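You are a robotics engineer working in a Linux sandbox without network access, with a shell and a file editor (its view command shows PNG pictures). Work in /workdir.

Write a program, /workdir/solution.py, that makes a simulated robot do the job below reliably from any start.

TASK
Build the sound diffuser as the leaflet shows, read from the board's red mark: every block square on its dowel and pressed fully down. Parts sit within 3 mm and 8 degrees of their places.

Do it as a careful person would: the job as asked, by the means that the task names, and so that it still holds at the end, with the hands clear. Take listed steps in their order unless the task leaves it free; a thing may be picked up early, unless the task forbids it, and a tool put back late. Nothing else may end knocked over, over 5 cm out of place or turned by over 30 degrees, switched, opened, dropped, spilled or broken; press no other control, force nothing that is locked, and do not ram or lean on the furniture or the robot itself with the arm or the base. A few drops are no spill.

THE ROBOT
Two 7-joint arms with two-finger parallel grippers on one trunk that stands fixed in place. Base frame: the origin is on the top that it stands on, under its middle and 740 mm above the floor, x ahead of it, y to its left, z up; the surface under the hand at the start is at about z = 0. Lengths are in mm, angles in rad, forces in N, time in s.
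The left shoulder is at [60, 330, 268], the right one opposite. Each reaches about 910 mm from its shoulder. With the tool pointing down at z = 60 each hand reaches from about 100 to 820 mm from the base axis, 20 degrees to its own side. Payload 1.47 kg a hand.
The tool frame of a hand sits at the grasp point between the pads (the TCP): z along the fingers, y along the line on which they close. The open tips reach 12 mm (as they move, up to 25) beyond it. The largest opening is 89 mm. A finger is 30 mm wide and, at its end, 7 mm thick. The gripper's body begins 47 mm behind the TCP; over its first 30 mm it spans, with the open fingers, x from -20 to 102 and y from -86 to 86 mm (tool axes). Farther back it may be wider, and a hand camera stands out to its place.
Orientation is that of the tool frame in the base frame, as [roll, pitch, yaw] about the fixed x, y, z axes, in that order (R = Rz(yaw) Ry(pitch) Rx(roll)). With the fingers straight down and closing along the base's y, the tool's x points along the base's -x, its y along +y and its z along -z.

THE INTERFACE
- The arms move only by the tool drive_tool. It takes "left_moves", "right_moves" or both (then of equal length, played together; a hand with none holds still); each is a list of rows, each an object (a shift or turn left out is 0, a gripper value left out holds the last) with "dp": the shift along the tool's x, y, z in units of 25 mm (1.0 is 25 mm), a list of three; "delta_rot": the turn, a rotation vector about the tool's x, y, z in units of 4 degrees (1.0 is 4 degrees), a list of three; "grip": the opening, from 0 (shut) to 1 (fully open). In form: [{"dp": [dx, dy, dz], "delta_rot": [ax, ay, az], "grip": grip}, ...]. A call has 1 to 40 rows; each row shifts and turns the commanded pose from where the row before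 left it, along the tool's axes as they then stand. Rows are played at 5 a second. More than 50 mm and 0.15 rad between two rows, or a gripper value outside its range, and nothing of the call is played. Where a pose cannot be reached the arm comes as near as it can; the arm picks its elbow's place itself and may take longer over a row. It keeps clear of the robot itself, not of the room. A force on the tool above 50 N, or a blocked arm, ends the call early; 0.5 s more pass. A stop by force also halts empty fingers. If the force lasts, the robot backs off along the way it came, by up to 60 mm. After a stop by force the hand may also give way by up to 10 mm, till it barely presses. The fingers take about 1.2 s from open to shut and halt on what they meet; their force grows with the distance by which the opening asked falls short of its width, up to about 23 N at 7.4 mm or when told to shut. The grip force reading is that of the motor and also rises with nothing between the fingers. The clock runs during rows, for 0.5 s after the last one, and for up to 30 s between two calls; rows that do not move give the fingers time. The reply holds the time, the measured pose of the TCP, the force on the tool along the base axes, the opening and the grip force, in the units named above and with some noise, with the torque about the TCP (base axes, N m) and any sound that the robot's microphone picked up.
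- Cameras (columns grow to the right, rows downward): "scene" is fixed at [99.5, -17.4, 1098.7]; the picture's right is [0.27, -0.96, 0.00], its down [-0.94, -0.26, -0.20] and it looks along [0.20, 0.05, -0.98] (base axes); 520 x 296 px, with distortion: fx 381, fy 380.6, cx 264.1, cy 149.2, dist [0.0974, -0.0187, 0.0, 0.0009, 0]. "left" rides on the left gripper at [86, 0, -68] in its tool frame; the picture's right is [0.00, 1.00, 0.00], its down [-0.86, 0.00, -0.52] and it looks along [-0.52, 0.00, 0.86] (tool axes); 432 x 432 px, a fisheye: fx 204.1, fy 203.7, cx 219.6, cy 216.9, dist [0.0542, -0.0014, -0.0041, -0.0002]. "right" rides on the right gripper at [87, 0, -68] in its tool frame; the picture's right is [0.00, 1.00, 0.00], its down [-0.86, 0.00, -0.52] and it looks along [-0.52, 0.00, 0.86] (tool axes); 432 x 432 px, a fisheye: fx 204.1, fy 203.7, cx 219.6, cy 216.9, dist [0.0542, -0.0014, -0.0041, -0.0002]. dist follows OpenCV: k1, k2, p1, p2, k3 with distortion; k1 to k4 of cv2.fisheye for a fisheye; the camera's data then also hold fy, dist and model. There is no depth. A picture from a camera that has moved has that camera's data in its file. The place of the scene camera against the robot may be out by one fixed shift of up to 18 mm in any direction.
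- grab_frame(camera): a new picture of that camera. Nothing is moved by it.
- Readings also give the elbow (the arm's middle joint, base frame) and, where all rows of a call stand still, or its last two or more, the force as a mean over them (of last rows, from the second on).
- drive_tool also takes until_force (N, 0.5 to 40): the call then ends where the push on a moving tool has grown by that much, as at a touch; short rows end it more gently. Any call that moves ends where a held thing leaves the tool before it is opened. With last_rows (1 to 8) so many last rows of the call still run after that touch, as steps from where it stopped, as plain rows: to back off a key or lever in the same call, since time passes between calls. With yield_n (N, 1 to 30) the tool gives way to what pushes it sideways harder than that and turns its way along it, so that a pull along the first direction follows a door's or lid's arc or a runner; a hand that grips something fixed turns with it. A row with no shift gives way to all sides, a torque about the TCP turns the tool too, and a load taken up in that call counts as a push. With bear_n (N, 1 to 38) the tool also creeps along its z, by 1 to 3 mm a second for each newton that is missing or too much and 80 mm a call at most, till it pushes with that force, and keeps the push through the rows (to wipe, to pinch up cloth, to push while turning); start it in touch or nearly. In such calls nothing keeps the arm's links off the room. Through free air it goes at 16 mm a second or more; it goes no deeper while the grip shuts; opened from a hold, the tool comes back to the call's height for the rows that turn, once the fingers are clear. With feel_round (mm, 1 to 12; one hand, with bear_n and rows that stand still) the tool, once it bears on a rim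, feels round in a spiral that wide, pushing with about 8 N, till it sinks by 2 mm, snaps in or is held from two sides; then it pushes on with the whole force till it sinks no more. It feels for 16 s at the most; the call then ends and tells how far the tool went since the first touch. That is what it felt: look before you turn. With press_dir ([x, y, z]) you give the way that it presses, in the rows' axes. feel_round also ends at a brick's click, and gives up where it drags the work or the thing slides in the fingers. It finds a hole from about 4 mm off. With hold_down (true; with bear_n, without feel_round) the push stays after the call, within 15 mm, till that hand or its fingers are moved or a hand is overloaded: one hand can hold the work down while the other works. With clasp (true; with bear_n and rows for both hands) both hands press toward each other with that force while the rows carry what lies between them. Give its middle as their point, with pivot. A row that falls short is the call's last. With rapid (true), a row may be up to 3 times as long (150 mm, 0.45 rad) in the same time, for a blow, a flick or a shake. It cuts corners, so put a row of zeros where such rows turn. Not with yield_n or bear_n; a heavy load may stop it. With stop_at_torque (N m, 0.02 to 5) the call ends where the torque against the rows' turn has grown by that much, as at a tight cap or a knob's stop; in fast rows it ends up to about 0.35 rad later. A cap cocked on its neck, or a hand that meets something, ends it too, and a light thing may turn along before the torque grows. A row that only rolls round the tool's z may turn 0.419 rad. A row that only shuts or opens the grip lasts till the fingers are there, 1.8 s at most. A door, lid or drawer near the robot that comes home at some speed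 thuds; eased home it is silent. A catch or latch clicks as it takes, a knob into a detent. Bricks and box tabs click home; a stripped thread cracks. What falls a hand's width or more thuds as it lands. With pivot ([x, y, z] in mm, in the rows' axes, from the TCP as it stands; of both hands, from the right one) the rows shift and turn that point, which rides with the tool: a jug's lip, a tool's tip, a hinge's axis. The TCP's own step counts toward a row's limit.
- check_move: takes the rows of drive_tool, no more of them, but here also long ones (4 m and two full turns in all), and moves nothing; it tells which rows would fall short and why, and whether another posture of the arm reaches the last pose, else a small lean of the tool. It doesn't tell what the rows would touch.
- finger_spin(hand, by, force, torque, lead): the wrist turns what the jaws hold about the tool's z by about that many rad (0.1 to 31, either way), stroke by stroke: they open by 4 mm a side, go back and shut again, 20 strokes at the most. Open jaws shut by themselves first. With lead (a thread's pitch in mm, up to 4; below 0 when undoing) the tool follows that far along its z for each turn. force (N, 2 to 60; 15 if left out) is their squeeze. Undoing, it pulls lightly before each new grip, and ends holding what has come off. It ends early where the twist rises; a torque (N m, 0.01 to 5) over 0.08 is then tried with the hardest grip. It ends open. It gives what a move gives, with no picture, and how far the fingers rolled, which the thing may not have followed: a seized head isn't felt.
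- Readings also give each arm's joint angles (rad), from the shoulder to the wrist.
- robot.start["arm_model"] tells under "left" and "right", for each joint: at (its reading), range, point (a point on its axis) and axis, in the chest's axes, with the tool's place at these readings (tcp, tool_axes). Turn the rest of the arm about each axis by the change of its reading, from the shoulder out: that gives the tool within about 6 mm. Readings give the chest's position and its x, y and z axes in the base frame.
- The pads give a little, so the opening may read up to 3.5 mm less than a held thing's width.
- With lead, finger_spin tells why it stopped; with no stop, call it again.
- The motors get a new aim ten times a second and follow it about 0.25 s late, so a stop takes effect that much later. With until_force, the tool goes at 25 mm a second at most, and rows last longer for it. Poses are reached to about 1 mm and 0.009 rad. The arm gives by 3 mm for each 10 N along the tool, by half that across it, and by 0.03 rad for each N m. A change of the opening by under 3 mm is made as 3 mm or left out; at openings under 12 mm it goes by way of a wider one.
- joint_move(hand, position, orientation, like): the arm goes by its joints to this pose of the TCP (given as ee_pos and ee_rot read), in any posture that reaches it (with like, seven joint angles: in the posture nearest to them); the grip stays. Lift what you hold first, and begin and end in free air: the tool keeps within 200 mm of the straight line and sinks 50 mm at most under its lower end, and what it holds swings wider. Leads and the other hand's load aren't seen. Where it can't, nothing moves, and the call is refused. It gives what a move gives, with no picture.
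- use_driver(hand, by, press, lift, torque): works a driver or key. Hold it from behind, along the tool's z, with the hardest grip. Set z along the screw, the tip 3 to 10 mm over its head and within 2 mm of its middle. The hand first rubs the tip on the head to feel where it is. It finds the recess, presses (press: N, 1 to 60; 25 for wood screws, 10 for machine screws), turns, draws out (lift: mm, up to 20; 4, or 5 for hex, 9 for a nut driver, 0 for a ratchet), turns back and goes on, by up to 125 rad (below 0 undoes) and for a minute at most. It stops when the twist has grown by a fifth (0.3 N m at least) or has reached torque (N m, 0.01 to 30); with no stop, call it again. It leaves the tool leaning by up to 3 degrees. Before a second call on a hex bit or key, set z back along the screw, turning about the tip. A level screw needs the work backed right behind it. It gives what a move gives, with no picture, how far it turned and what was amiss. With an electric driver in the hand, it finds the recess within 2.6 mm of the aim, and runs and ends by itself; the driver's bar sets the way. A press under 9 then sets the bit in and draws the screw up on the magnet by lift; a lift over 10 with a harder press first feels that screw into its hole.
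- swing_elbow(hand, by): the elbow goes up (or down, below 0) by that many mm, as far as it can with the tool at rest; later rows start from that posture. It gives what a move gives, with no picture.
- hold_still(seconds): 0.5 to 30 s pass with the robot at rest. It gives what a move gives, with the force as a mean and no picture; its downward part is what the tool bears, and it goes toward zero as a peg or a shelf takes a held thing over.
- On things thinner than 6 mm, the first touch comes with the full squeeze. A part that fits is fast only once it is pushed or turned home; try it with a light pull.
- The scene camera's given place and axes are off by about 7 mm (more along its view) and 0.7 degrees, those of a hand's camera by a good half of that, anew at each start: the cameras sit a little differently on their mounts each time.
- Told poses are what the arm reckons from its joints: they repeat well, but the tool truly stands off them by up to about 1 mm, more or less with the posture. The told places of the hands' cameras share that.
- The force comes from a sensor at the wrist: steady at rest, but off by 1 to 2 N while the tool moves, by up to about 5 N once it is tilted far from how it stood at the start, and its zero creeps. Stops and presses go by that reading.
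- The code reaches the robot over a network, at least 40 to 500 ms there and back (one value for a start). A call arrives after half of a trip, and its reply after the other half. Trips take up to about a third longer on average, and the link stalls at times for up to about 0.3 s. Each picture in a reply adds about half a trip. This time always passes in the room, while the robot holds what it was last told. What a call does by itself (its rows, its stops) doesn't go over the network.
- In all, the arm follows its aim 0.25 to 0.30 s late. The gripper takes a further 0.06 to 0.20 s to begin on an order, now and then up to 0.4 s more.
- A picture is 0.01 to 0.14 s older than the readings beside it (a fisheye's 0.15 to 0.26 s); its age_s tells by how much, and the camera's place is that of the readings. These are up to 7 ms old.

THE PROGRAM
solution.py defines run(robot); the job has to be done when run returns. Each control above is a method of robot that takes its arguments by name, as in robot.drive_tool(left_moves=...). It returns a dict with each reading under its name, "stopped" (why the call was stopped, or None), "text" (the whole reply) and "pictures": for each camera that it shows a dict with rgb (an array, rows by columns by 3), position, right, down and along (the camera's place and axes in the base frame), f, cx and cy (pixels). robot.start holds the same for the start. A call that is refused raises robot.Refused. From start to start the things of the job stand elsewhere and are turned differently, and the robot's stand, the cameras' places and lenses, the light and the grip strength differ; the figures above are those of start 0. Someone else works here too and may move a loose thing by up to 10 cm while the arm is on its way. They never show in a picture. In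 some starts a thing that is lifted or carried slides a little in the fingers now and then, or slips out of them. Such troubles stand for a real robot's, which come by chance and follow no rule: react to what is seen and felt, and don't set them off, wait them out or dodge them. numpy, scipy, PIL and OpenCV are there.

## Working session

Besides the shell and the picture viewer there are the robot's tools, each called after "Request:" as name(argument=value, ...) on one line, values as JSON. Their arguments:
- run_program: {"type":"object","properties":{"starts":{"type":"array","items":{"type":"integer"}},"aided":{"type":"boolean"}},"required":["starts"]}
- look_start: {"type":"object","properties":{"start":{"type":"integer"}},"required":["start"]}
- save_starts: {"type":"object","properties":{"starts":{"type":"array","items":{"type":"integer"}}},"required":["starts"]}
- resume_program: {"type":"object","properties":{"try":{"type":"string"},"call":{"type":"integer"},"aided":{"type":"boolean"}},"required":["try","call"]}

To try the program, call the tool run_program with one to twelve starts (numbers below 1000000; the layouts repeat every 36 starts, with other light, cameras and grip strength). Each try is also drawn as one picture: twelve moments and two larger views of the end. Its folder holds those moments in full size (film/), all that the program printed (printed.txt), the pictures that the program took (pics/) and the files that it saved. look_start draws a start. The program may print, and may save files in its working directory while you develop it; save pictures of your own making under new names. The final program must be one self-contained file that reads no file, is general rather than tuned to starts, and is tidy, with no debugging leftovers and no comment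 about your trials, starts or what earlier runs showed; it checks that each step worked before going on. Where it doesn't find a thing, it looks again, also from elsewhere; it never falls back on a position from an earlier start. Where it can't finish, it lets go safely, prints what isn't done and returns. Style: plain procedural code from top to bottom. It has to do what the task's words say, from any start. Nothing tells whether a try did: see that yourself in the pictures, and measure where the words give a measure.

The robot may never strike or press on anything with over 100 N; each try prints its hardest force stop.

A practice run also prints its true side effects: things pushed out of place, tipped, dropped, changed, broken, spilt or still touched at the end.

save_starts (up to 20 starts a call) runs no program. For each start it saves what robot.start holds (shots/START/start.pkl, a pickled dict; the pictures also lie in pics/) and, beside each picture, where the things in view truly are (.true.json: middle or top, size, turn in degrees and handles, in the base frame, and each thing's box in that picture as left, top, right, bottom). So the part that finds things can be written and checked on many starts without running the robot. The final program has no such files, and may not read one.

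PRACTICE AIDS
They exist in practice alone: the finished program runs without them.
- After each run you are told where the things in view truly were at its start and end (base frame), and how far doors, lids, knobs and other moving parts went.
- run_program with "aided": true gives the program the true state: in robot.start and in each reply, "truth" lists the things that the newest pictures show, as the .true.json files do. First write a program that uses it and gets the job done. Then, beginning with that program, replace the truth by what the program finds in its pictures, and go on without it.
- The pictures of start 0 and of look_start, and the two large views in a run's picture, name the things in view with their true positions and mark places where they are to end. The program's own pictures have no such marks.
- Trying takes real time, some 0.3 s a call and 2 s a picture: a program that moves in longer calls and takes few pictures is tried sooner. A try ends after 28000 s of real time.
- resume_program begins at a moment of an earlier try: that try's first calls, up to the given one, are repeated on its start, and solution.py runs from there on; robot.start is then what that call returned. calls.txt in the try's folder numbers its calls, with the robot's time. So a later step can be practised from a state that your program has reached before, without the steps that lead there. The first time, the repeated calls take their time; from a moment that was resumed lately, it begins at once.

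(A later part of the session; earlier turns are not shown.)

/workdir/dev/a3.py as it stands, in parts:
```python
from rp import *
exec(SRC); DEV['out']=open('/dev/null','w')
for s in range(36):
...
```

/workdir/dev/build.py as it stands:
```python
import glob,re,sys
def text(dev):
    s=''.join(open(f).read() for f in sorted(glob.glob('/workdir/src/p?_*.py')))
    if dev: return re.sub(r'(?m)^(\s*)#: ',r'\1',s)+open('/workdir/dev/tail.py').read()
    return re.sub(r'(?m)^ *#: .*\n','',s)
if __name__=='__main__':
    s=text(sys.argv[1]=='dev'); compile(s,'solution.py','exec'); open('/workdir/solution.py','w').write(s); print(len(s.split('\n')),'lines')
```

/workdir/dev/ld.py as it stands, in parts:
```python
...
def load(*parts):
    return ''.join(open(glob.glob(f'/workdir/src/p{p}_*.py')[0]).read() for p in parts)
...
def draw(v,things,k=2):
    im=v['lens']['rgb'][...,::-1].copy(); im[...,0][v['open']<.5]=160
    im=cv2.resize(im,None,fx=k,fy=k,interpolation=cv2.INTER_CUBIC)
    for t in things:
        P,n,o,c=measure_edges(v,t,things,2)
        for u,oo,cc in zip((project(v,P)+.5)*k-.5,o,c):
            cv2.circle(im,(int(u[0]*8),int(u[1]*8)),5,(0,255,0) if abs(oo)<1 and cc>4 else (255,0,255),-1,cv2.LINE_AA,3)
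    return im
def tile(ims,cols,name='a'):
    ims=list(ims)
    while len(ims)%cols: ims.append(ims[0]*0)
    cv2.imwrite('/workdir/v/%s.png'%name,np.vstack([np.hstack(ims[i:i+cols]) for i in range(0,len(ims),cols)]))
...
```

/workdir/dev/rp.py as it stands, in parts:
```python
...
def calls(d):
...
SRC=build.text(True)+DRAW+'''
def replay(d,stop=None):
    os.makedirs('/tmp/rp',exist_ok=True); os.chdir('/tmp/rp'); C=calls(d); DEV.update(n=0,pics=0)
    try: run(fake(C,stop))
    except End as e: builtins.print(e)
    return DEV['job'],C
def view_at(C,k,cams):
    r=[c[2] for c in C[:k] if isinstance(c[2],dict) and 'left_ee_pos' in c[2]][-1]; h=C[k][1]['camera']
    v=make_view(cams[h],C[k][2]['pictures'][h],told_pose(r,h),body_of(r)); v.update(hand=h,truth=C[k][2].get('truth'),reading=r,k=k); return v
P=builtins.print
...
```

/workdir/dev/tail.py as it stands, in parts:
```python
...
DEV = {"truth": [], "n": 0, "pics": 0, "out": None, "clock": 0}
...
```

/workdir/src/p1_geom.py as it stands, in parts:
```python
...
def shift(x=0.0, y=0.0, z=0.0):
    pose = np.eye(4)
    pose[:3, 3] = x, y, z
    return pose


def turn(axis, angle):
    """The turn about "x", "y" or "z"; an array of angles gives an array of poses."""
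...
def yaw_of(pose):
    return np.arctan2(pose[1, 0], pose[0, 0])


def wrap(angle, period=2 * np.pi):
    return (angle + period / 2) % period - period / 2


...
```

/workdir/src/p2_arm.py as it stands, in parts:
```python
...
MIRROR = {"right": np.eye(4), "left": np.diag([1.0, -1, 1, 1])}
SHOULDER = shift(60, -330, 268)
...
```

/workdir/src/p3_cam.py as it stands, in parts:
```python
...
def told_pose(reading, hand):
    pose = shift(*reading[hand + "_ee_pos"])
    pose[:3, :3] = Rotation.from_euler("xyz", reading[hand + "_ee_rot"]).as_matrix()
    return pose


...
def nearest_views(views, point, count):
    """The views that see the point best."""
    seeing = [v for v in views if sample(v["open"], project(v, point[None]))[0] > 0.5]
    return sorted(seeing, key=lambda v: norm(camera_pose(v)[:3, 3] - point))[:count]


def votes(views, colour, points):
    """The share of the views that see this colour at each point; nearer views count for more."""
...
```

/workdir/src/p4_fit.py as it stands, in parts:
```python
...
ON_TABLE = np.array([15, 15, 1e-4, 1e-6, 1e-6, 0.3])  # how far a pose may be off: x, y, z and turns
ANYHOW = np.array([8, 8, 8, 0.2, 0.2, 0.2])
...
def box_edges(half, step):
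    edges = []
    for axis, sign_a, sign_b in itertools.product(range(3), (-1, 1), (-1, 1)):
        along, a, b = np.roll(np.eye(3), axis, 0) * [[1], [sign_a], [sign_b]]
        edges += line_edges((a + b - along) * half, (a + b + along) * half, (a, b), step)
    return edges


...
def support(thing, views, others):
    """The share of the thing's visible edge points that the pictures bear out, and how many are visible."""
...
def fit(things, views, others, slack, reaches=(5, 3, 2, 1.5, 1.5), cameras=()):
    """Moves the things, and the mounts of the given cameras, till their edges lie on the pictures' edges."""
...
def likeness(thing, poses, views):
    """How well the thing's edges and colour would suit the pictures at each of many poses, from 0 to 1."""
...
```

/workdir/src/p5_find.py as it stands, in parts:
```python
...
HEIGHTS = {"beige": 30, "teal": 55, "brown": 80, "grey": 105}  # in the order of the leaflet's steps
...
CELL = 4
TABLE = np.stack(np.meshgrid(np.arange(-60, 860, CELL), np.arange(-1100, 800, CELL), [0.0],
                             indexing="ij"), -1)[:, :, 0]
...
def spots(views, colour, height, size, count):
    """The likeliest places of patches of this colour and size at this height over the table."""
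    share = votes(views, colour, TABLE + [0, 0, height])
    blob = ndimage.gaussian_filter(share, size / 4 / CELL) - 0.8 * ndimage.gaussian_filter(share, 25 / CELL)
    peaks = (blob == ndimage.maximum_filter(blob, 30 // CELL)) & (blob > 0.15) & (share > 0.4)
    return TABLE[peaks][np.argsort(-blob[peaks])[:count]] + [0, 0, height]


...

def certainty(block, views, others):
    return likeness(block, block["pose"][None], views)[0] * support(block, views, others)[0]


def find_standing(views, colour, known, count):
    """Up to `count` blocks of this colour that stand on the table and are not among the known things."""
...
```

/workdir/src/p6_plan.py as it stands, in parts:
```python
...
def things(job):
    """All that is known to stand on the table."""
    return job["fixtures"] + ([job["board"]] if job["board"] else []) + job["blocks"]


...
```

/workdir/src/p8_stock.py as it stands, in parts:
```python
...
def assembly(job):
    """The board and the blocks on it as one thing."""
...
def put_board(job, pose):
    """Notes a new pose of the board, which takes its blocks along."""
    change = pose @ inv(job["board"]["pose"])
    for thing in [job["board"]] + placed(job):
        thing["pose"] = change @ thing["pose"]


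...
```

```bash
cd /workdir/dev && cat > q1.py <<'E'
from rp import *
exec(SRC)
C=calls('013_start39')
k=[i for i,c in enumerate(C) if c[0]=='grab_frame'][80]
for t in C[k][2]['truth']: P(t)
P(C[k-1][2].keys())
E
python3 q1.py; grep -h "INSERT" ../runs/013_start3[6789]/dbg.txt ../runs/013_start41/dbg.txt | cut -c1-100
```

```text
{'name': 'dowel board', 'centre': [266.0, -14.0, 16.0], 'size': [220.0, 190.0, 32.0], 'yaw': 0.0, 'tilt': 0, 'foot_top_z': [0.0, 32.0]}
{'name': 'beige block', 'centre': [342.0, 10.0, 36.0], 'size': [37.0, 37.0, 30.0], 'yaw': 0.0, 'tilt': 0, 'foot_top_z': [21.0, 51.0]}
{'name': 'beige block', 'centre': [304.0, -66.0, 36.0], 'size': [37.0, 37.0, 30.0], 'yaw': -91.0, 'tilt': 0, 'foot_top_z': [21.0, 51.0]}
{'name': 'beige block', 'centre': [190.0, -28.0, 36.0], 'size': [37.0, 37.0, 30.0], 'yaw': -180.0, 'tilt': 0, 'foot_top_z': [21.0, 51.0]}
{'name': 'beige block', 'centre': [266.0, 10.0, 36.0], 'size': [37.0, 37.0, 30.0], 'yaw': 90.0, 'tilt': 0, 'foot_top_z': [21.0, 51.0]}
{'name': 'beige block', 'centre': [228.0, 48.0, 36.0], 'size': [37.0, 37.0, 30.0], 'yaw': 180.0, 'tilt': 0, 'foot_top_z': [21.0, 51.0]}
{'name': 'teal block', 'centre': [342.0, -28.0, 49.0], 'size': [37.0, 37.0, 55.0], 'yaw': -90.0, 'tilt': 0, 'foot_top_z': [21.0, 76.0]}
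{'name': 'teal block', 'centre': [228.0, -66.0, 49.0], 'size': [37.0, 37.0, 55.0], 'yaw': -180.0, 'tilt': 0, 'foot_top_z': [21.0, 76.0]}
{'name': 'teal block', 'centre': [304.0, 48.0, 49.0], 'size': [37.0, 37.0, 55.0], 'yaw': 0.0, 'tilt': 0, 'foot_top_z': [21.0, 76.0]}
{'name': 'teal block', 'centre': [266.0, -28.0, 49.0], 'size': [37.0, 37.0, 55.0], 'yaw': 89.0, 'tilt': 0, 'foot_top_z': [21.0, 76.0]}
{'name': 'teal block', 'centre': [190.0, 10.0, 49.0], 'size': [37.0, 37.0, 55.0], 'yaw': 90.0, 'tilt': 0, 'foot_top_z': [21.0, 76.0]}
{'name': 'brown block', 'centre': [608.0, -333.0, 40.0], 'size': [37.0, 37.0, 80.0], 'yaw': 144.0, 'tilt': 0, 'foot_top_z': [0.0, 80.0]}
{'name': 'brown block', 'centre': [190.0, 48.0, 61.0], 'size': [37.0, 37.0, 80.0], 'yaw': -180.0, 'tilt': 0, 'foot_top_z': [21.0, 101.0]}
{'name': 'brown block', 'centre': [473.0, -329.0, 40.0], 'size': [37.0, 37.0, 80.0], 'yaw': 83.0, 'tilt': 0, 'foot_top_z': [0.0, 80.0]}
{'name': 'brown block', 'centre': [288.0, -425.0, 40.0], 'size': [37.0, 37.0, 80.0], 'yaw': -60.0, 'tilt': 0, 'foot_top_z': [0.0, 80.0]}
{'name': 'brown block', 'centre': [253.0, -266.0, 40.0], 'size': [37.0, 37.0, 80.0], 'yaw': -169.0, 'tilt': 0, 'foot_top_z': [0.0, 80.0]}
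dict_keys(['stopped', 'text', 'clock', 'left_ee_pos', 'left_ee_rot', 'left_contact_force', 'left_mean force', 'left_wrist_torque', 'left_opening', 'left_finger_force', 'left_joint angles', 'left_elbow', 'right_ee_pos', 'right_ee_rot', 'right_contact_force', 'right_mean force', 'right_wrist_torque', 'right_opening', 'right_finger_force', 'right_joint angles', 'right_elbow', 'chest position', 'chest axes', 'truth', 'pictures'])
54 p16 88s INSERT beige 0 off [-0.39 -0.08 -9.19] (11.00)
55 p16 91s INSERT beige 1 off [-1.16 0.66 -1.40] (11.00)
119 p33 200s INSERT beige 0 off [0.75 -0.07 -1.98] (11.00)
143 p38 244s INSERT beige 0 off [-0.55 0.26 -1.78] (30.00 11.00)
168 p43 288s INSERT beige 0 off [-1.10 0.45 -1.58] (11.00)
62 p18 112s INSERT beige 0 off [-0.42 -0.02 -1.72] (11.00)
88 p23 163s INSERT beige 0 off [-2.06 -0.53 -8.49] (11.00)
89 p23 172s INSERT beige 1 off [-3.07 4.37 -1.12] (11.00)
116 p28 227s INSERT beige 0 off [-0.34 0.05 -1.82] (30.00 11.00)
141 p33 278s INSERT beige 0 off [-3.77 -0.35 -9.72] (11.00)
142 p33 281s INSERT beige 1 off [-0.54 -0.13 -0.31] (11.00)
165 p38 328s INSERT beige 0 off [-1.70 -0.36 -8.79] (11.00)
166 p38 346s INSERT beige 1 off [-8.26 -7.78 0.57] (11.00)
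62 p18 115s INSERT beige 0 off [-0.53 -0.35 -8.84] (11.00)
63 p18 118s INSERT beige 1 off [-1.28 0.35 -1.75] (11.00)
88 p23 167s INSERT beige 0 off [-0.31 -0.28 -1.74] (11.00)
113 p28 216s INSERT beige 0 off [-0.36 0.28 -1.68] (30.00 11.00)
138 p33 265s INSERT beige 0 off [-0.42 -0.41 -8.70] (11.00)
139 p33 271s INSERT beige 1 off [-2.33 0.79 -1.15] (11.00)
164 p38 321s INSERT beige 0 off [-2.45 0.79 -9.50] (11.00)
165 p38 325s INSERT beige 1 off [-0.72 1.49 -1.48] (11.00)
191 p43 375s INSERT teal 0 off [0.35 0.52 -2.10] (30.00 11.00)
216 p48 422s INSERT teal 0 off [0.05 0.28 -1.78] (30.00 11.00)
241 p53 471s INSERT teal 0 off [-0.29 0.04 -1.82] (55.00 30.00 11.00)
265 p58 520s INSERT teal 0 off [-0.20 0.80 -9.22] (30.00 11.00)
266 p58 523s INSERT teal 1 off [-0.79 -0.00 -1.31] (30.00 11.00)
291 p63 573s INSERT teal 0 off [-2.44 0.45 -9.10] (30.00 11.00)
292 p63 591s INSERT teal 1 off [-5.26 6.61 1.14] (30.00 11.00)
54 p16 84s INSERT beige 0 off [-0.20 0.09 -9.41] (11.00)
55 p16 87s INSERT beige 1 off [-0.27 -0.61 -1.80] (11.00)
117 p33 184s INSERT beige 0 off [-0.22 0.46 -8.38] (11.00)
118 p33 187s INSERT beige 1 off [-1.15 -0.04 -1.07] (11.00)
142 p38 225s INSERT beige 0 off [-0.12 0.57 -1.23] (30.00 11.00)
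166 p43 264s INSERT beige 0 off [0.12 -0.00 -1.29] (11.00)
190 p48 304s INSERT beige 0 off [0.06 0.36 -9.39] (11.00)
191 p48 307s INSERT beige 1 off [-0.12 -0.34 -1.69] (11.00)
215 p53 344s INSERT teal 0 off [0.04 0.03 -1.78] (30.00 11.00)
239 p58 380s INSERT teal 0 off [-0.16 0.35 -1.70] (30.00 11.00)
264 p63 422s INSERT teal 0 off [-0.47 0.57 -1.54] (55.00 30.00 11.00)
292 p68 467s INSERT teal 0 off [-0.25 0.31 -1.17] (30.00 11.00)
319 p73 510s INSERT teal 0 off [-0.50 -0.39 -2.15] (30.00 11.00)
343 p78 546s INSERT brown 0 off [-0.22 -0.15 -1.48] (55.00 30.00 11.00)
367 p83 581s INSERT brown 0 off [-0.35 -0.45 -8.64] (55.00 30.00 11.00)
368 p83 599s INSERT brown 1 off [-2.72 6.45 -0.40] (55.00 30.00 11.00)
60 p18 88s INSERT beige 0 off [0.10 -0.66 -9.47] (11.00)
61 p18 91s INSERT beige 1 off [-1.22 -0.46 -1.48] (11.00)
85 p23 129s INSERT beige 0 off [-0.27 -0.25 -1.79] (11.00)
109 p28 166s INSERT beige 0 off [-0.21 0.10 -0.63] (30.00 11.00)
```

```bash
cd /workdir && cat dev/e2.py; grep -v "text: stopped" runs/014_start39/dbg.txt | cut -c1-170 | tail -70
```

```text
def real_run(robot):
    h='left'; job={'robot':robot,'reading':robot.start,'aim':{h:told_pose(robot.start,h)},'snaps':0}
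    T=hand_pose(job,h)
    still=[{'dp':[0,0,0]}]
    def rep(tag):
        r=job['reading']; job['aim'][h]=hand_pose(job,h); dbg('RES',tag,hand_pose(job,h)[:3,3]-T[:3,3],np.degrees(rotvec(hand_pose(job,h)@inv(T))),r[h+'_contact_force'],r[h+'_opening'],r.get('heard'),(r['stopped'] or '')[:60])
    if T[1,3]>200:
        for z in (-60,-90,-110,-137):
            dbg('RES',z,robot.check_move(left_moves=rows_between(T,shift(z=z)@T,10)))
        move(job,h,[shift(z=-107)@T],until_force=4); rep('down'); dbg('RES',joints(job,h))
        move(job,h,[shift(z=-107)@T]); rep('down'); dbg('RES',joints(job,h))
        dbg('RES',list(unlike_postures(h,shift(z=-107)@T,4)))
        return
    T[:3,3]=190.0,-28.76,54.83
    move(job,h,[shift(z=-6)@T],until_force=4); rep('touch')
    for n in (6,6,9,12,15,18):
        drive(job,h,still*6,bear_n=n,yield_n=1); rep('bear%d'%n)
        if n==12: job['reading']=robot.hold_still(seconds=1); rep('still')
    job['reading']=robot.hold_still(seconds=1); rep('still')
    drive(job,h,still); rep('row')
    drive(job,h,[{'dp':[0,0,-2/25]}]); rep('up2')
    drive(job,h,still*4,bear_n=1,yield_n=1); rep('bear1')
    set_opening(job,h,49); rep('open')
1 p0 82s move left [190.00 -28.76 48.83] err [-0.30 0.06 7.97] [0.00 -0.00 -0.00] F (-0.10 -0.10 1.00) True
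1 p0 82s RES touch [-0.30 0.06 1.97] [0.00 -0.00 -0.00] (-0.10 -0.10 1.00) 37.10 None stopped in row 3 (left hand): the force on the tool changed 
2 p0 84s RES bear6 [-0.30 0.06 1.77] [-0.07 -0.11 -0.00] (-0.60 1.20 7.00) 37.10 None 
3 p0 85s RES bear6 [-0.40 0.16 1.87] [-0.30 -0.12 -0.00] (-0.10 -0.60 5.80) 37.10 None 
4 p0 87s RES bear9 [-0.40 0.06 1.77] [-0.18 -0.12 -0.00] (-0.60 0.40 8.30) 37.10 None 
5 p0 89s RES bear12 [-0.40 0.16 1.67] [-0.41 -0.17 -0.00] (-0.40 0.50 11.90) 37.10 None 
6 p0 91s RES still [-0.40 0.16 1.67] [-0.41 -0.17 -0.00] (-0.50 0.50 11.80) 37.10 None 
7 p0 92s RES bear15 [-0.40 0.26 1.57] [-0.47 -0.23 -0.00] (-0.90 0.90 15.60) 37.10 None 
8 p0 94s RES bear18 [-0.60 0.26 1.47] [-0.58 -0.40 0.05] (0.90 0.90 17.10) 37.10 None 
9 p0 96s RES still [-0.60 0.26 1.47] [-0.58 -0.40 0.05] (0.70 1.10 17.30) 36.80 None 
10 p0 96s RES row [-0.60 0.26 1.47] [-0.58 -0.40 0.05] (0.60 1.00 17.00) 36.80 None 
11 p0 97s RES up2 [-0.90 0.76 1.37] [-0.70 -0.40 -0.01] (-0.40 -0.10 13.20) 36.80 None 
12 p0 99s RES bear1 [-1.40 2.46 1.87] [-0.30 -0.29 -0.00] (0.70 -2.60 2.20) 36.80 None 
13 p0 100s RES open [-1.80 3.46 0.57] [0.17 -0.11 0.00] (0.30 -0.20 0.20) 49.30 None 
```

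```bash
cd /workdir/dev && cat > q2.py <<'E'
from rp import *
exec(SRC)
D=[]
for s in (36,37,38,39,41):
    C=calls('013_start%d'%s)
    for i,(n,kw,r) in enumerate(C):
        if n=='drive_tool' and kw.get('bear_n',0)>20:
            h='left' if 'left_moves' in kw else 'right'
            T=told_pose(r,h); F=np.array(r[h+'_contact_force']); q=np.array(r[h+'_joint angles'])
            u=T[:3,3]-(MIRROR[h]@SHOULDER)[:3,3]; R=norm(u[:2]); a=np.arctan2(u[1],u[0])
            Fl=F@turn('z',a)[:3,:3]
            P(s,i,h[0],kw['bear_n'],int(R),'tilt',int(np.degrees(np.arccos(-T[2,2]))),Fl,Fl[:2]/Fl[2],r.get('heard'),r[h+'_opening'],q[[2,4]])
            D.append((h,q,F,r[h+'_opening']))
pickle.dump(D,open('press.pkl','wb'))
E
python3 q2.py
```

```text
36 59 l 29 304 tilt 0 [-11.28   0.8   29.4 ] [-0.38  0.03] snap 0.0 [0.01 0.  ]
36 123 l 29 386 tilt 0 [-12.75  -0.54  29.1 ] [-0.44 -0.02] snap 0.0 [0.02 0.  ]
36 147 r 29 510 tilt 0 [-13.67  -0.3   29.4 ] [-0.46 -0.01] snap 0.0 [ 0.05 -0.01]
36 172 l 29 362 tilt 11 [-11.94  -2.37  28.8 ] [-0.41 -0.08] snap 0.0 [0.1  0.24]
37 66 r 29 372 tilt 11 [-12.47   0.1   27.7 ] [-0.45  0.  ] None 0.0 [0.16 0.17]
37 67 r 37 372 tilt 11 [-15.87   2.63  35.8 ] [-0.44  0.07] snap 0.0 [0.16 0.17]
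37 93 l 29 573 tilt 10 [-14.52   0.16  29.6 ] [-0.49  0.01] None 0.0 [ 0.03 -0.17]
37 94 l 37 573 tilt 10 [-18.02   0.28  37.9 ] [-0.48  0.01] None 0.0 [ 0.03 -0.17]
37 120 r 29 354 tilt 12 [-12.01  -0.43  28.6 ] [-0.42 -0.02] None 0.0 [0.04 0.13]
37 121 r 37 353 tilt 12 [-15.31   0.03  37.  ] [-0.41  0.  ] snap 0.0 [0.04 0.13]
38 67 r 29 380 tilt 0 [-11.39   0.12  28.3 ] [-0.4  0. ] snap 0.0 [0.05 0.  ]
38 92 r 29 415 tilt 0 [-13.03  -0.52  29.  ] [-0.45 -0.02] snap 0.0 [ 0.05 -0.  ]
38 117 r 29 363 tilt 1 [-12.21  -2.44  29.2 ] [-0.42 -0.08] snap 0.0 [ 0.02 -0.03]
38 143 r 29 280 tilt 0 [-12.08  -2.    29.2 ] [-0.41 -0.07] snap 0.0 [ 0.01 -0.01]
38 169 r 29 322 tilt 10 [-10.91  -1.42  28.5 ] [-0.38 -0.05] None 0.0 [0.   0.09]
38 170 r 37 322 tilt 10 [-14.95  -1.06  36.7 ] [-0.41 -0.03] None 0.0 [0.   0.09]
38 195 r 29 408 tilt 0 [-12.39   0.79  29.  ] [-0.43  0.03] snap 0.0 [ 0.03 -0.02]
38 220 r 29 328 tilt 0 [-13.26  -2.57  29.3 ] [-0.45 -0.09] snap 0.0 [0.05 0.01]
38 245 r 29 332 tilt 0 [-13.79  -2.43  28.1 ] [-0.49 -0.09] snap 0.0 [ 0.01 -0.01]
38 270 r 29 383 tilt 0 [-11.25  -1.53  29.2 ] [-0.39 -0.05] None 0.0 [ 0.01 -0.01]
38 271 r 37 383 tilt 0 [-13.56  -1.08  37.3 ] [-0.36 -0.03] None 0.0 [ 0.01 -0.01]
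38 296 r 29 280 tilt 12 [-3.49 -3.07 19.8 ] [-0.18 -0.16] snap 37.2 [0.01 0.12]
39 59 l 29 384 tilt 0 [-12.05  -0.08  29.3 ] [-0.41 -0.  ] snap 0.0 [0.09 0.01]
39 122 r 29 415 tilt 0 [-15.23  -1.24  30.1 ] [-0.51 -0.04] snap 0.0 [ 0.07 -0.01]
39 146 r 29 399 tilt 0 [-13.64   0.5   29.3 ] [-0.47  0.02] snap 0.0 [ 0.06 -0.01]
39 170 r 29 359 tilt 0 [-12.5   -1.06  28.8 ] [-0.43 -0.04] snap 0.0 [0.03 0.  ]
39 195 l 29 427 tilt 0 [-12.97   1.15  29.3 ] [-0.44  0.04] snap 0.0 [ 0.08 -0.02]
39 219 l 29 347 tilt 0 [-13.09  -0.05  29.3 ] [-0.45 -0.  ] snap 0.0 [0.06 0.02]
39 243 l 29 433 tilt 0 [-9.8  -2.36 27.6 ] [-0.36 -0.09] None 0.0 [0.11 0.  ]
39 244 l 37 433 tilt 0 [-14.22  -2.56  36.3 ] [-0.39 -0.07] None 0.0 [ 0.11 -0.  ]
39 268 l 29 416 tilt 0 [-9.54  0.02 29.5 ] [-0.32  0.  ] None 0.0 [ 0.02 -0.02]
39 269 l 37 416 tilt 0 [-11.44  -0.28  35.8 ] [-0.32 -0.01] None 0.0 [ 0.02 -0.02]
39 296 r 29 453 tilt 0 [-11.52   1.28  29.2 ] [-0.39  0.04] None 0.0 [-0.08  0.02]
39 297 r 37 453 tilt 0 [-15.68   1.46  37.5 ] [-0.42  0.04] None 0.0 [-0.08  0.02]
39 323 l 29 458 tilt 36 [-9.44  0.24 27.9 ] [-0.34  0.01] snap 0.0 [ 0.05 -0.32]
39 347 l 29 312 tilt 0 [-12.29   2.73  29.1 ] [-0.42  0.09] snap 0.0 [0.05 0.02]
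39 372 l 29 391 tilt 1 [-7.17 -2.62 24.  ] [-0.3  -0.11] snap 36.8 [0.07 0.04]
41 65 r 29 277 tilt 0 [-14.19   0.01  31.  ] [-0.46  0.  ] snap 0.0 [0.02 0.02]
41 89 r 29 346 tilt 0 [-11.16  -0.32  29.5 ] [-0.38 -0.01] snap 0.0 [0.03 0.01]
```

```bash
cd /workdir/dev && cat f3.py; grep -A1 "STOCK" ../runs/013_start41/dbg.txt | cut -c1-700; grep WALLS ../runs/013_start41/dbg.txt | head -3; cat > q3.py <<'E'
from rp import *
exec(SRC)
job,C=replay('013_start41',50)
ks=[i for i,c in enumerate(C[:45]) if c[0]=='grab_frame'][2:]
V=[view_at(C,k,job['cameras']) for k in ks]
tile([draw(v,things(job)[7:],1) for v in V],4)
E
python3 q3.py
```

```text
from ld import *
exec(load(1,2,3,4,5)+DRAW)
ims=[]; out={}
for s,f in logs().items():
    if sys.argv[1:] and str(s) not in sys.argv[1:]: continue
    log=pickle.load(open(f,'rb')); T=true_things(s,log); t0=time.time()
    cams,V=views_of(log)
    B=find_by_mark(V,new_board(),[]); t1=time.time()
    th=[B]+find_standing(V,'teal',[B],5)
    fit(th,V,th,ON_TABLE,(8,8,5,3,2),list(cams.values()))
    L=find_by_mark(V,new_leaflet(),[])
    th=[B]
    for c in HEIGHTS: th+=find_standing(V,c,th+[L],5)
    fit(th,V,th,ON_TABLE,(3,2,1.5,1.5),list(cams.values())); t2=time.time()
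    pat=read_pattern(V,L,th); e=table_ends(V)
    room=[box(L['pose']@shift(z=-90),212,152,90),box(shift(0,0,40),50,50,40),box(shift(-22,0,100),93,30,15)]
    room+=[box(shift(60,y,8),64,64,8) for y in (-330,330)]; G=TABLE.reshape(-1,3); C=find_clutter(V,th+room,G[(G[:,0]>0)&(G[:,0]<e[0]-20)&(G[:,1]>e[1]+20)&(norm(G-B['pose'][:3,3],axis=1)<700)])
    print(s,likeness(L,L['pose'][None],V),L['pose'][:3,3],round(np.degrees(yaw_of(L['pose']))),pat and ''.join(p[1] if p[0]=='b' else p[0] for p in pat),e,len(C),np.diff([t0,t1,t2,time.time()]).round(1))
    im=np.dstack([votes(V,'wood',TABLE)*120]*3).astype(np.uint8)
    for p in C: im[int((p[0]+60)/4),int((p[1]+1100)/4)]=(0,255-2.5*p[2],255)
    im=np.ascontiguousarray(im[::-1,::-1]); cv2.putText(im,str(s),(400,20),0,.6,(0,255,255),2); ims.append(im)
    out[s]=(th,L,pat,e,C,log[-1][2])
tile(ims,4); pickle.dump(out,open('worlds.pkl','wb'))
44 p14 57s STOCK 12 board [343.92 -340.61] -89.98 placed 0 blocks 18 clutter 35655
44 p14 57s     ((beige 279 -639 0.44) (beige 432 -547 0.39) (beige 434 2 0.37) (teal 178 -524 0.55) (teal 356 -118 0.53) (teal 159 -435 0.48) (teal 259 -141 0.47) (teal 488 -461 0.41) (brown 153 -91 0.50) (brown 92 -538 0.45) (brown 49 -617 0.44) (brown 315 -527 0.42) (brown 280 -767 0.37) (grey 345 44 0.46) (grey 219 37 0.44) (grey 465 -697 0.42) (grey 491 -350 0.36) (grey 378 -654 0.35))
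--
156 p41 224s STOCK 12 board [343.44 -340.71] -89.99 placed 3 blocks 18 clutter 35620
156 p41 224s     ((teal 178 -524 0.56) (teal 356 -118 0.52) (teal 158 -435 0.48) (teal 259 -141 0.47) (teal 488 -461 0.39) (brown 153 -91 0.51) (brown 92 -537 0.44) (brown 315 -527 0.42) (brown 48 -616 0.42) (brown 279 -767 0.37) (grey 345 44 0.48) (grey 465 -697 0.48) (grey 219 37 0.47) (grey 491 -350 0.35) (grey 378 -654 0.33))
--
203 p53 282s STOCK 12 board [343.67 -340.76] -89.98 placed 3 blocks 18 clutter 35651
203 p53 282s     ((teal 178 -524 0.56) (teal 356 -118 0.53) (teal 158 -435 0.47) (teal 259 -141 0.46) (teal 488 -461 0.38) (brown 153 -91 0.50) (brown 92 -538 0.45) (brown 48 -617 0.43) (brown 315 -527 0.42) (brown 279 -767 0.39) (grey 220 37 0.47) (grey 345 44 0.47) (grey 465 -697 0.43) (grey 491 -350 0.33) (grey 378 -654 0.32))
--
245 p65 336s STOCK 12 board [343.66 -340.91] -89.92 placed 3 blocks 18 clutter 35701
245 p65 336s     ((teal 178 -524 0.56) (teal 356 -118 0.53) (teal 158 -435 0.48) (teal 259 -141 0.45) (teal 488 -461 0.37) (brown 153 -91 0.50) (brown 92 -538 0.44) (brown 48 -617 0.41) (brown 315 -527 0.41) (brown 280 -767 0.38) (grey 345 44 0.48) (grey 465 -697 0.48) (grey 219 37 0.47) (grey 491 -350 0.35) (grey 378 -654 0.35))
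4 p2 2s WALLS 739.00 -943.00
37 p12 47s WALLS 735.00 -939.00
44 p14 57s WALLS 743.00 -943.00
end
```

View /workdir/v/a.png

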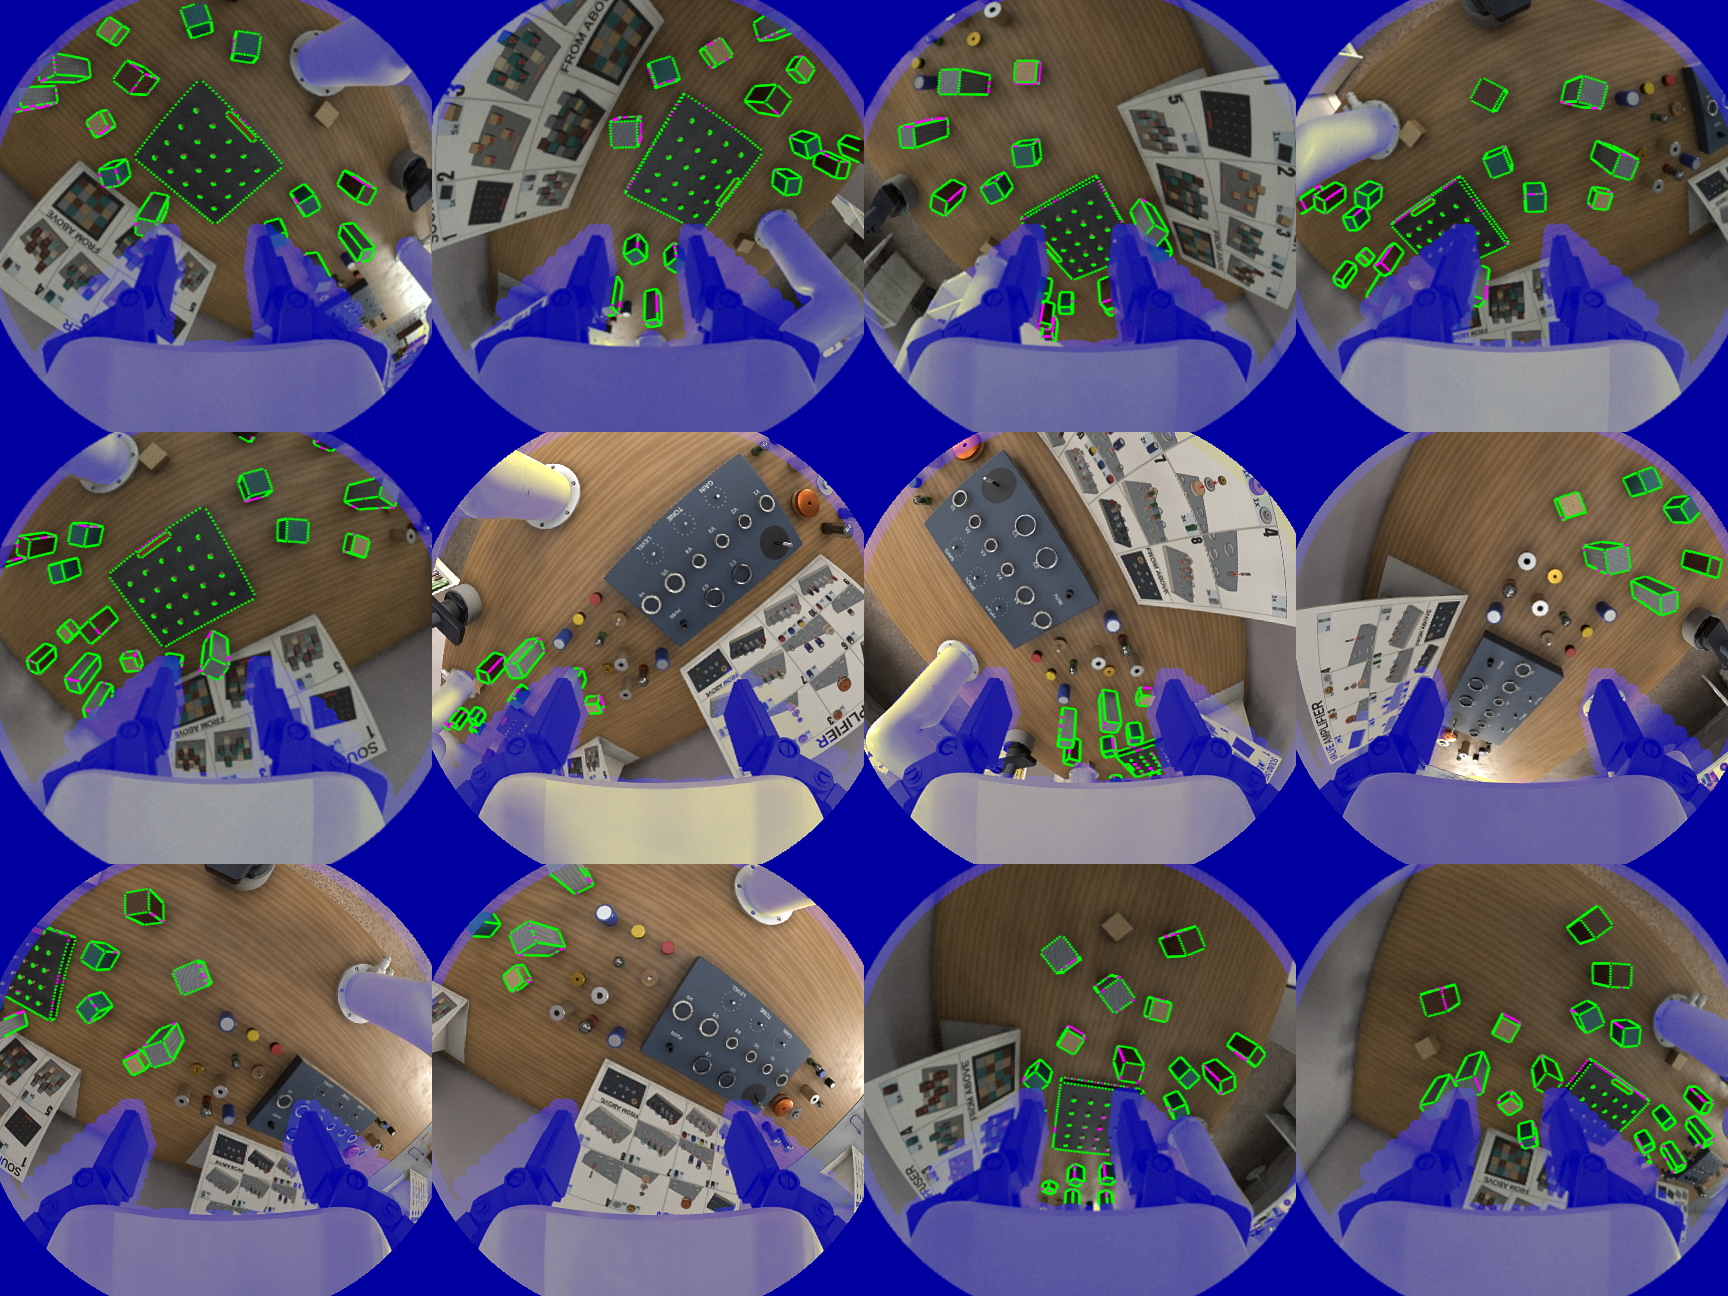

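```bash
cd /workdir/dev && cat > q3.py <<'E'
from rp import *
exec(SRC)
job,C=replay('013_start41',50)
ks=[i for i,c in enumerate(C[:45]) if c[0]=='grab_frame'][2:]
V=[view_at(C,k,job['cameras']) for k in ks]
share=votes(V,'beige',TABLE+[0,0,30]); blob = ndimage.gaussian_filter(share, 37 / 4 / CELL) - 0.8 * ndimage.gaussian_filter(share, 25 / CELL)
for s in spots(V,'beige',30,37,40): P(s[:2],round(float(blob[int((s[0]+60)/4),int((s[1]+1100)/4)]),2),end='; ')
cv2.imwrite('/workdir/v/a.png',cv2.resize((share[::-1,::-1]*255).astype(np.uint8),None,fx=2,fy=2))
E
python3 q3.py
```

```text
end
[ 124. -256.] 0.54; [436.   4.] 0.52; [ 280. -640.] 0.52; [ 432. -544.] 0.51; [ 388. -764.] 0.47; [452. 628.] 0.39; [424. 712.] 0.38; [364. 696.] 0.33; [508. 692.] 0.3; [-60. 312.] 0.29; [560. 744.] 0.26; [ 560. -200.] 0.23; [  -8. -372.] 0.22; [320. 640.] 0.22; [432. 764.] 0.21; [484. 420.] 0.21; [ 776. -364.] 0.2; [ -48. -644.] 0.2; [ -40. -124.] 0.2; [236. 644.] 0.2; [ 464. -412.] 0.19; [ 556. -488.] 0.19; [-52. 228.] 0.19; [-60. 268.] 0.19; [  -8. -808.] 0.19; [384. 764.] 0.19; [ 576. -428.] 0.18; [ -12. -772.] 0.18; [484. 512.] 0.18; [236. 672.] 0.18; [ -4. 436.] 0.17; [ 96. -44.] 0.17; [136. 756.] 0.17; [ 592. -480.] 0.16; [-52. 152.] 0.16; [ 228. -476.] 0.16; [ -60. -348.] 0.16; [396. 236.] 0.16; 
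```

View /workdir/v/a.png

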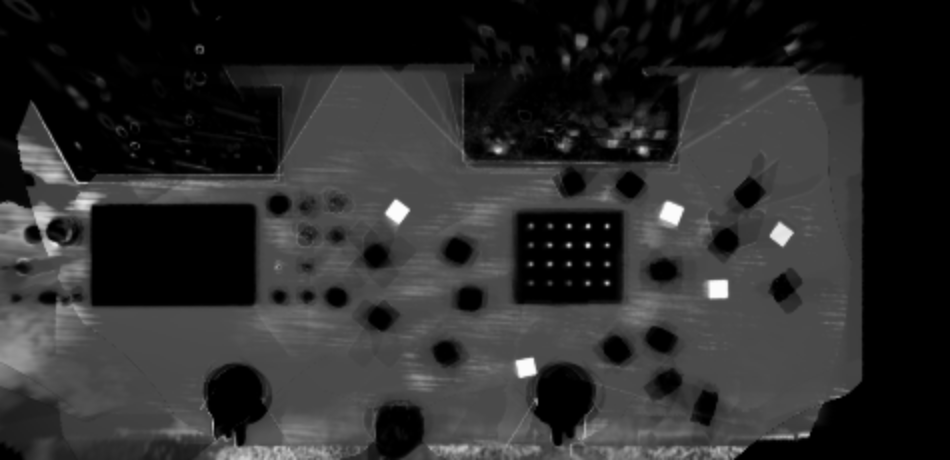

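```bash
cd /workdir/dev && cat > q3.py <<'E'
from rp import *
exec(SRC)
job,C=replay('013_start41',50)
ks=[i for i,c in enumerate(C[:45]) if c[0]=='grab_frame'][2:]
V=[view_at(C,k,job['cameras']) for k in ks]
for c in HEIGHTS:
  for b in find_standing(V,c,[job['board']],9):
    near=nearest_views(V,b['pose'][:3,3],4)
    P(c,b['pose'][:2,3],'%.2f'%b['certainty'],likeness(b,b['pose'][None],near),support(b,near,[job['board']]),len(near))
E
python3 q3.py
```

```text
end
beige [ 280.   -639.24] 0.44 [0.49] (np.float64(0.9042145593869731), 261) 4
beige [ 432.26 -547.07] 0.39 [0.49] (np.float64(0.8007662835249042), 261) 4
beige [434.65   2.88] 0.37 [0.48] (np.float64(0.7572463768115942), 276) 4
beige [ 123.55 -255.62] 0.29 [0.38] (np.float64(0.7644927536231884), 276) 4
beige [ 389.8  -764.57] 0.09 [0.16] (np.float64(0.5708154506437768), 233) 4
teal [ 178.66 -524.39] 0.56 [0.58] (np.float64(0.9612903225806452), 310) 4
teal [ 356.19 -118.54] 0.53 [0.57] (np.float64(0.9358108108108109), 296) 4
teal [ 159.11 -435.43] 0.48 [0.54] (np.float64(0.8958333333333334), 336) 4
teal [ 259.67 -141.26] 0.47 [0.53] (np.float64(0.8869047619047619), 336) 4
teal [ 488.26 -461.45] 0.40 [0.49] (np.float64(0.8262195121951219), 328) 4
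brown [153.29 -91.57] 0.51 [0.59] (np.float64(0.8638743455497382), 382) 4
brown [  92.62 -538.05] 0.43 [0.53] (np.float64(0.8188976377952756), 381) 4
brown [ 315.91 -527.34] 0.43 [0.49] (np.float64(0.8671679197994987), 399) 4
brown [  48.82 -616.82] 0.40 [0.58] (np.float64(0.8626198083067093), 313) 4
brown [ 280.09 -767.34] 0.38 [0.44] (np.float64(0.8725490196078431), 408) 4
grey [219.84  37.34] 0.47 [0.54] (np.float64(0.872), 375) 4
grey [345.41  44.75] 0.47 [0.52] (np.float64(0.8995726495726496), 468) 4
grey [ 465.22 -697.03] 0.45 [0.5] (np.float64(0.8231511254019293), 311) 4
grey [ 491.18 -350.79] 0.36 [0.46] (np.float64(0.7867298578199052), 422) 4
grey [ 378.43 -654.99] 0.34 [0.39] (np.float64(0.8774509803921569), 408) 4
grey [ 43.23 280.7 ] 0.05 [0.] (np.float64(0.0), 0) 0
```

```bash
cd /workdir/dev && cat > q4.py <<'E'
from rp import *
import copy
exec(SRC)
S=[]
real_thread=thread_on; real_sight=sight
last={}
def sight(job,hand):
    last['pre']=copy.deepcopy({k:job[k] for k in ('board','blocks','held','grip','cameras')}); real_sight(job,hand); last['k']=DEV['n']
def thread_on(job,hand,goal,way):
    S.append(dict(last,goal=goal,s=s,hand=hand)); return real_thread(job,hand,goal,way)
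for s in (36,37,38,39,41):
    job,C=replay('013_start%d'%s,{36:180,41:113}.get(s))
    for e in S:
        if e['s']==s:
            v=view_at(C,e['k'],e['pre']['cameras']); e['view']={k:v[k] for k in ('camera','lens','tool','rgb','open','truth','reading')}
pickle.dump(S,open('sights.pkl','wb')); P(len(S))
E
time python3 q4.py | tail -1
cat > q5.py <<'E'
from rp import *
import copy
exec(SRC)
DEV['out']=open('/dev/null','w')
S=pickle.load(open('sights.pkl','rb'))
def ev(gs,bs,verbose=False):
    E=[]
    for e in S:
        job=copy.deepcopy(e['pre']); v=e['view']
        block = dict(job["held"], pose=inv(job["grip"]))
        fit([block], [dict(v, tool=np.eye(4), open=np.ones_like(v["open"]))], [], np.array(gs), (4, 3, 2, 1.5))
        job['held']['pose']=v['tool']@block['pose']
        for reach in (4,3,2,1.5):
            whole=assembly(job); fit([whole],[v],job['blocks'],np.array(bs),[reach]); put_board(job,whole['pose'])
        tb=[t for t in v['truth'] if t['name']=='dowel board'][0]; B=shift(*tb['centre'][:2],10.5)@turn('z',np.radians(tb['yaw']))
        if abs(wrap(yaw_of(B)-yaw_of(job['board']['pose'])))>1: B=B@turn('z',np.pi)
        c=job['held']['pose'][:3,3]; t=min(v['truth'],key=lambda t:norm(t['centre']-c))
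        R=turn('z',yaw_of(v['tool']))[:3,:3]
        eb=(c-t['centre'])@R; ed=((job['board']['pose']-B)@e['goal'])[:3,3]@R
        E.append([*eb,*ed,*(eb-ed),np.degrees(np.arccos(job['held']['pose'][2,2]))])
        if verbose: P(e['s'],e['k'],e['hand'][0],job['held']['colour'][:2],int(np.degrees(np.arccos(-v['tool'][2,2]))),np.array(E[-1]),t['tilt'])
    E=np.array(E); P(gs,bs,'\n  mean',E.mean(0),'\n  std ',E.std(0))
ev([3,1,.5,.003,.03,.01],ON_TABLE,True)
ev([3,1,3,.003,.03,.01],ON_TABLE)
ev([3,1,3,.003,.03,.01],[15,15,3,1e-6,1e-6,.3])
ev([3,1,3,.003,.03,.01],ANYHOW)
E
python3 q5.py
```

```text
34
real	0m59.384s
user	0m59.010s
sys	0m1.784s
Traceback (most recent call last):
  File "/workdir/dev/q5.py", line 5, in <module>
    S=pickle.load(open('sights.pkl','rb'))
                  ~~~~^^^^^^^^^^^^^^^^^^^
FileNotFoundError: [Errno 2] No such file or directory: 'sights.pkl'
```

```bash
cd /workdir/dev && mv /tmp/rp/sights.pkl . && python3 q5.py
```

```text
36 53 l be 0 [-0.66 -1.14 -0.11 -0.57 -0.59  0.   -0.1  -0.55 -0.11  0.34] 1
36 118 l be 0 [-0.7  -0.14  0.37 -1.49 -0.27  0.    0.78  0.13  0.37  0.1 ] 0
36 142 r be 1 [-0.14 -0.01  0.27  0.18 -0.16  0.   -0.32  0.15  0.27  0.44] 2
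36 167 l be 11 [-1.25  0.06  0.58 -0.28  0.8   0.   -0.98 -0.74  0.58  0.45] 0
37 61 r be 11 [-0.79  0.37  0.96  0.41 -0.38  0.   -1.2   0.75  0.96  0.2 ] 1
37 87 l be 11 [-0.71  0.13 -0.08  0.03  0.06  0.   -0.74  0.07 -0.08  0.36] 0
37 115 r be 11 [-0.46 -0.18  0.78 -0.4   0.7   0.   -0.06 -0.88  0.78  1.23] 0
37 140 r be 24 [ 0.02 -0.17  0.81  0.86 -0.72  0.   -0.84  0.55  0.81  0.29] 0
37 164 l be 11 [-0.58 -0.05  0.14 -1.3   0.38  0.    0.72 -0.43  0.14  0.39] 0
38 61 r be 0 [ 0.7  -0.38  0.74  1.59 -0.17  0.   -0.89 -0.22  0.74  0.1 ] 0
38 87 r be 0 [ 0.72 -0.08  0.24  0.75 -0.35  0.   -0.03  0.27  0.24  0.7 ] 1
38 112 r be 0 [-0.51 -1.36  0.59  0.36 -1.29  0.   -0.87 -0.07  0.59  0.45] 1
38 137 r be 1 [-0.33 -1.5   0.1   0.61 -2.08  0.   -0.95  0.58  0.1   0.29] 1
38 163 r be 11 [ 0.76 -0.93  0.5   0.86  0.67  0.   -0.1  -1.6   0.5   0.32] 0
38 190 r te 0 [-0.62 -1.22  0.89 -0.45 -0.67  0.   -0.17 -0.55  0.89  0.47] 1
38 215 r te 0 [ 0.19 -1.65 -0.13 -0.21 -1.48  0.    0.4  -0.17 -0.13  0.43] 1
38 240 r te 1 [-0.6  -1.73  0.73  0.22 -1.56  0.   -0.81 -0.18  0.73  0.13] 1
38 264 r te 0 [-1.16 -2.13  0.02  0.21 -1.8   0.   -1.37 -0.32  0.02  0.06] 1
38 290 r te 12 [ 0.92 -0.38  0.71  1.03  0.62  0.   -0.11 -1.    0.71  0.1 ] 1
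39 53 l be 0 [-0.44 -0.42  0.91  0.6  -0.87  0.   -1.04  0.45  0.91  0.22] 0
39 116 r be 0 [-1.02 -0.52 -0.22  0.09 -1.04 -0.   -1.12  0.52 -0.22  0.36] 0
39 141 r be 0 [-0.29 -0.84  0.33  0.08 -0.84 -0.   -0.37  0.01  0.33  0.14] 1
39 165 r be 0 [ 0.12 -0.84  0.29  0.   -0.08 -0.    0.12 -0.76  0.29  0.91] 1
39 189 l be 0 [-0.41 -0.16  0.19 -0.13 -0.88 -0.   -0.28  0.72  0.19  0.15] 0
39 214 l te 0 [-0.38  0.07  0.27  0.01  0.27  0.   -0.39 -0.2   0.27  0.25] 1
39 238 l te 0 [-0.79 -0.25  0.1   0.51 -0.16  0.   -1.3  -0.08  0.1   0.11] 0
39 263 l te 0 [-0.8  -0.07  0.55 -0.01 -0.13  0.   -0.78  0.06  0.55  0.62] 1
39 291 r te 0 [-0.39 -0.53  0.07  0.38 -0.47  0.   -0.77 -0.05  0.07  0.51] 0
39 318 l te 35 [-0.25 -0.37  1.    0.33 -0.73  0.   -0.59  0.37  1.    0.29] 0
39 342 l br 0 [-0.16 -0.01  0.58  0.61  0.51  0.   -0.77 -0.52  0.58  0.36] 0
39 366 l br 0 [-0.78 -0.6   0.05  0.36  0.17  0.   -1.13 -0.76  0.05  0.15] 1
41 59 r be 0 [-0.85 -0.34  0.28  0.45 -1.01  0.   -1.3   0.67  0.28  0.29] 1
41 84 r be 0 [-0.37  0.19  0.49  0.02 -0.59  0.   -0.39  0.78  0.49  0.54] 0
41 108 r be 0 [-0.15 -0.17  0.43 -0.19 -0.14  0.    0.04 -0.03  0.43  0.76] 0
[3, 1, 0.5, 0.003, 0.03, 0.01] [15.  15.   0.   0.   0.   0.3] 
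  mean [-0.36 -0.51  0.39  0.16 -0.42  0.   -0.52 -0.09  0.39  0.37] 
  std  [0.53 0.61 0.34 0.59 0.72 0.   0.56 0.56 0.34 0.25]
[3, 1, 3, 0.003, 0.03, 0.01] [15.  15.   0.   0.   0.   0.3] 
  mean [-0.09 -0.52  0.68  0.16 -0.42  0.   -0.26 -0.1   0.68  0.34] 
  std  [0.57 0.6  0.43 0.59 0.72 0.   0.59 0.55 0.43 0.22]
[3, 1, 3, 0.003, 0.03, 0.01] [15, 15, 3, 1e-06, 1e-06, 0.3] 
  mean [-0.09 -0.52  0.68  0.36 -0.46  0.68 -0.45 -0.06  0.    0.34] 
  std  [0.57 0.6  0.43 0.61 0.67 0.38 0.55 0.43 0.43 0.22]
[3, 1, 3, 0.003, 0.03, 0.01] [8.  8.  8.  0.2 0.2 0.2] 
  mean [-0.09 -0.52  0.68  0.37 -0.44  0.71 -0.46 -0.08 -0.03  0.34] 
  std  [0.57 0.6  0.43 0.62 0.67 0.42 0.55 0.44 0.47 0.22]
```

```bash
cd /workdir/dev && python3 - <<'E'
s=open('q5.py').read()
s=s[:s.index('ev([3,1,.5')].replace("def ev(gs,bs,verbose=False):","def ev(gs,bs,verbose=False,inset=(0,0,0)):").replace('        fit([block], [dict','        block["edges"]=np.array(box_edges(block["half"]-inset,4.5))\n        fit([block], [dict')
s+='''
for i in ((.1,.1,.1),(.2,.2,.2),(.2,.2,0),(.3,.3,.3)): P(i); ev([3,1,3,.003,.03,.01],[15,15,3,1e-6,1e-6,.3],inset=i)
'''
open('q5.py','w').write(s)
E
python3 q5.py | grep -v "^\[3"
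```

```text
(0.1, 0.1, 0.1)
  mean [ 0.37 -0.52  1.11  0.36 -0.46  0.68  0.01 -0.07  0.43  0.34] 
  std  [0.6  0.61 0.41 0.61 0.67 0.38 0.55 0.43 0.42 0.23]
(0.2, 0.2, 0.2)
  mean [ 0.83 -0.53  1.53  0.36 -0.46  0.68  0.47 -0.07  0.85  0.35] 
  std  [0.63 0.61 0.4  0.61 0.67 0.38 0.57 0.43 0.43 0.23]
(0.2, 0.2, 0)
  mean [ 0.56 -0.53  1.25  0.36 -0.46  0.68  0.2  -0.07  0.57  0.32] 
  std  [0.58 0.62 0.41 0.61 0.67 0.38 0.56 0.43 0.44 0.21]
(0.3, 0.3, 0.3)
  mean [ 1.29 -0.54  1.96  0.36 -0.46  0.68  0.94 -0.08  1.28  0.36] 
  std  [0.66 0.62 0.4  0.61 0.67 0.38 0.59 0.43 0.45 0.23]
```

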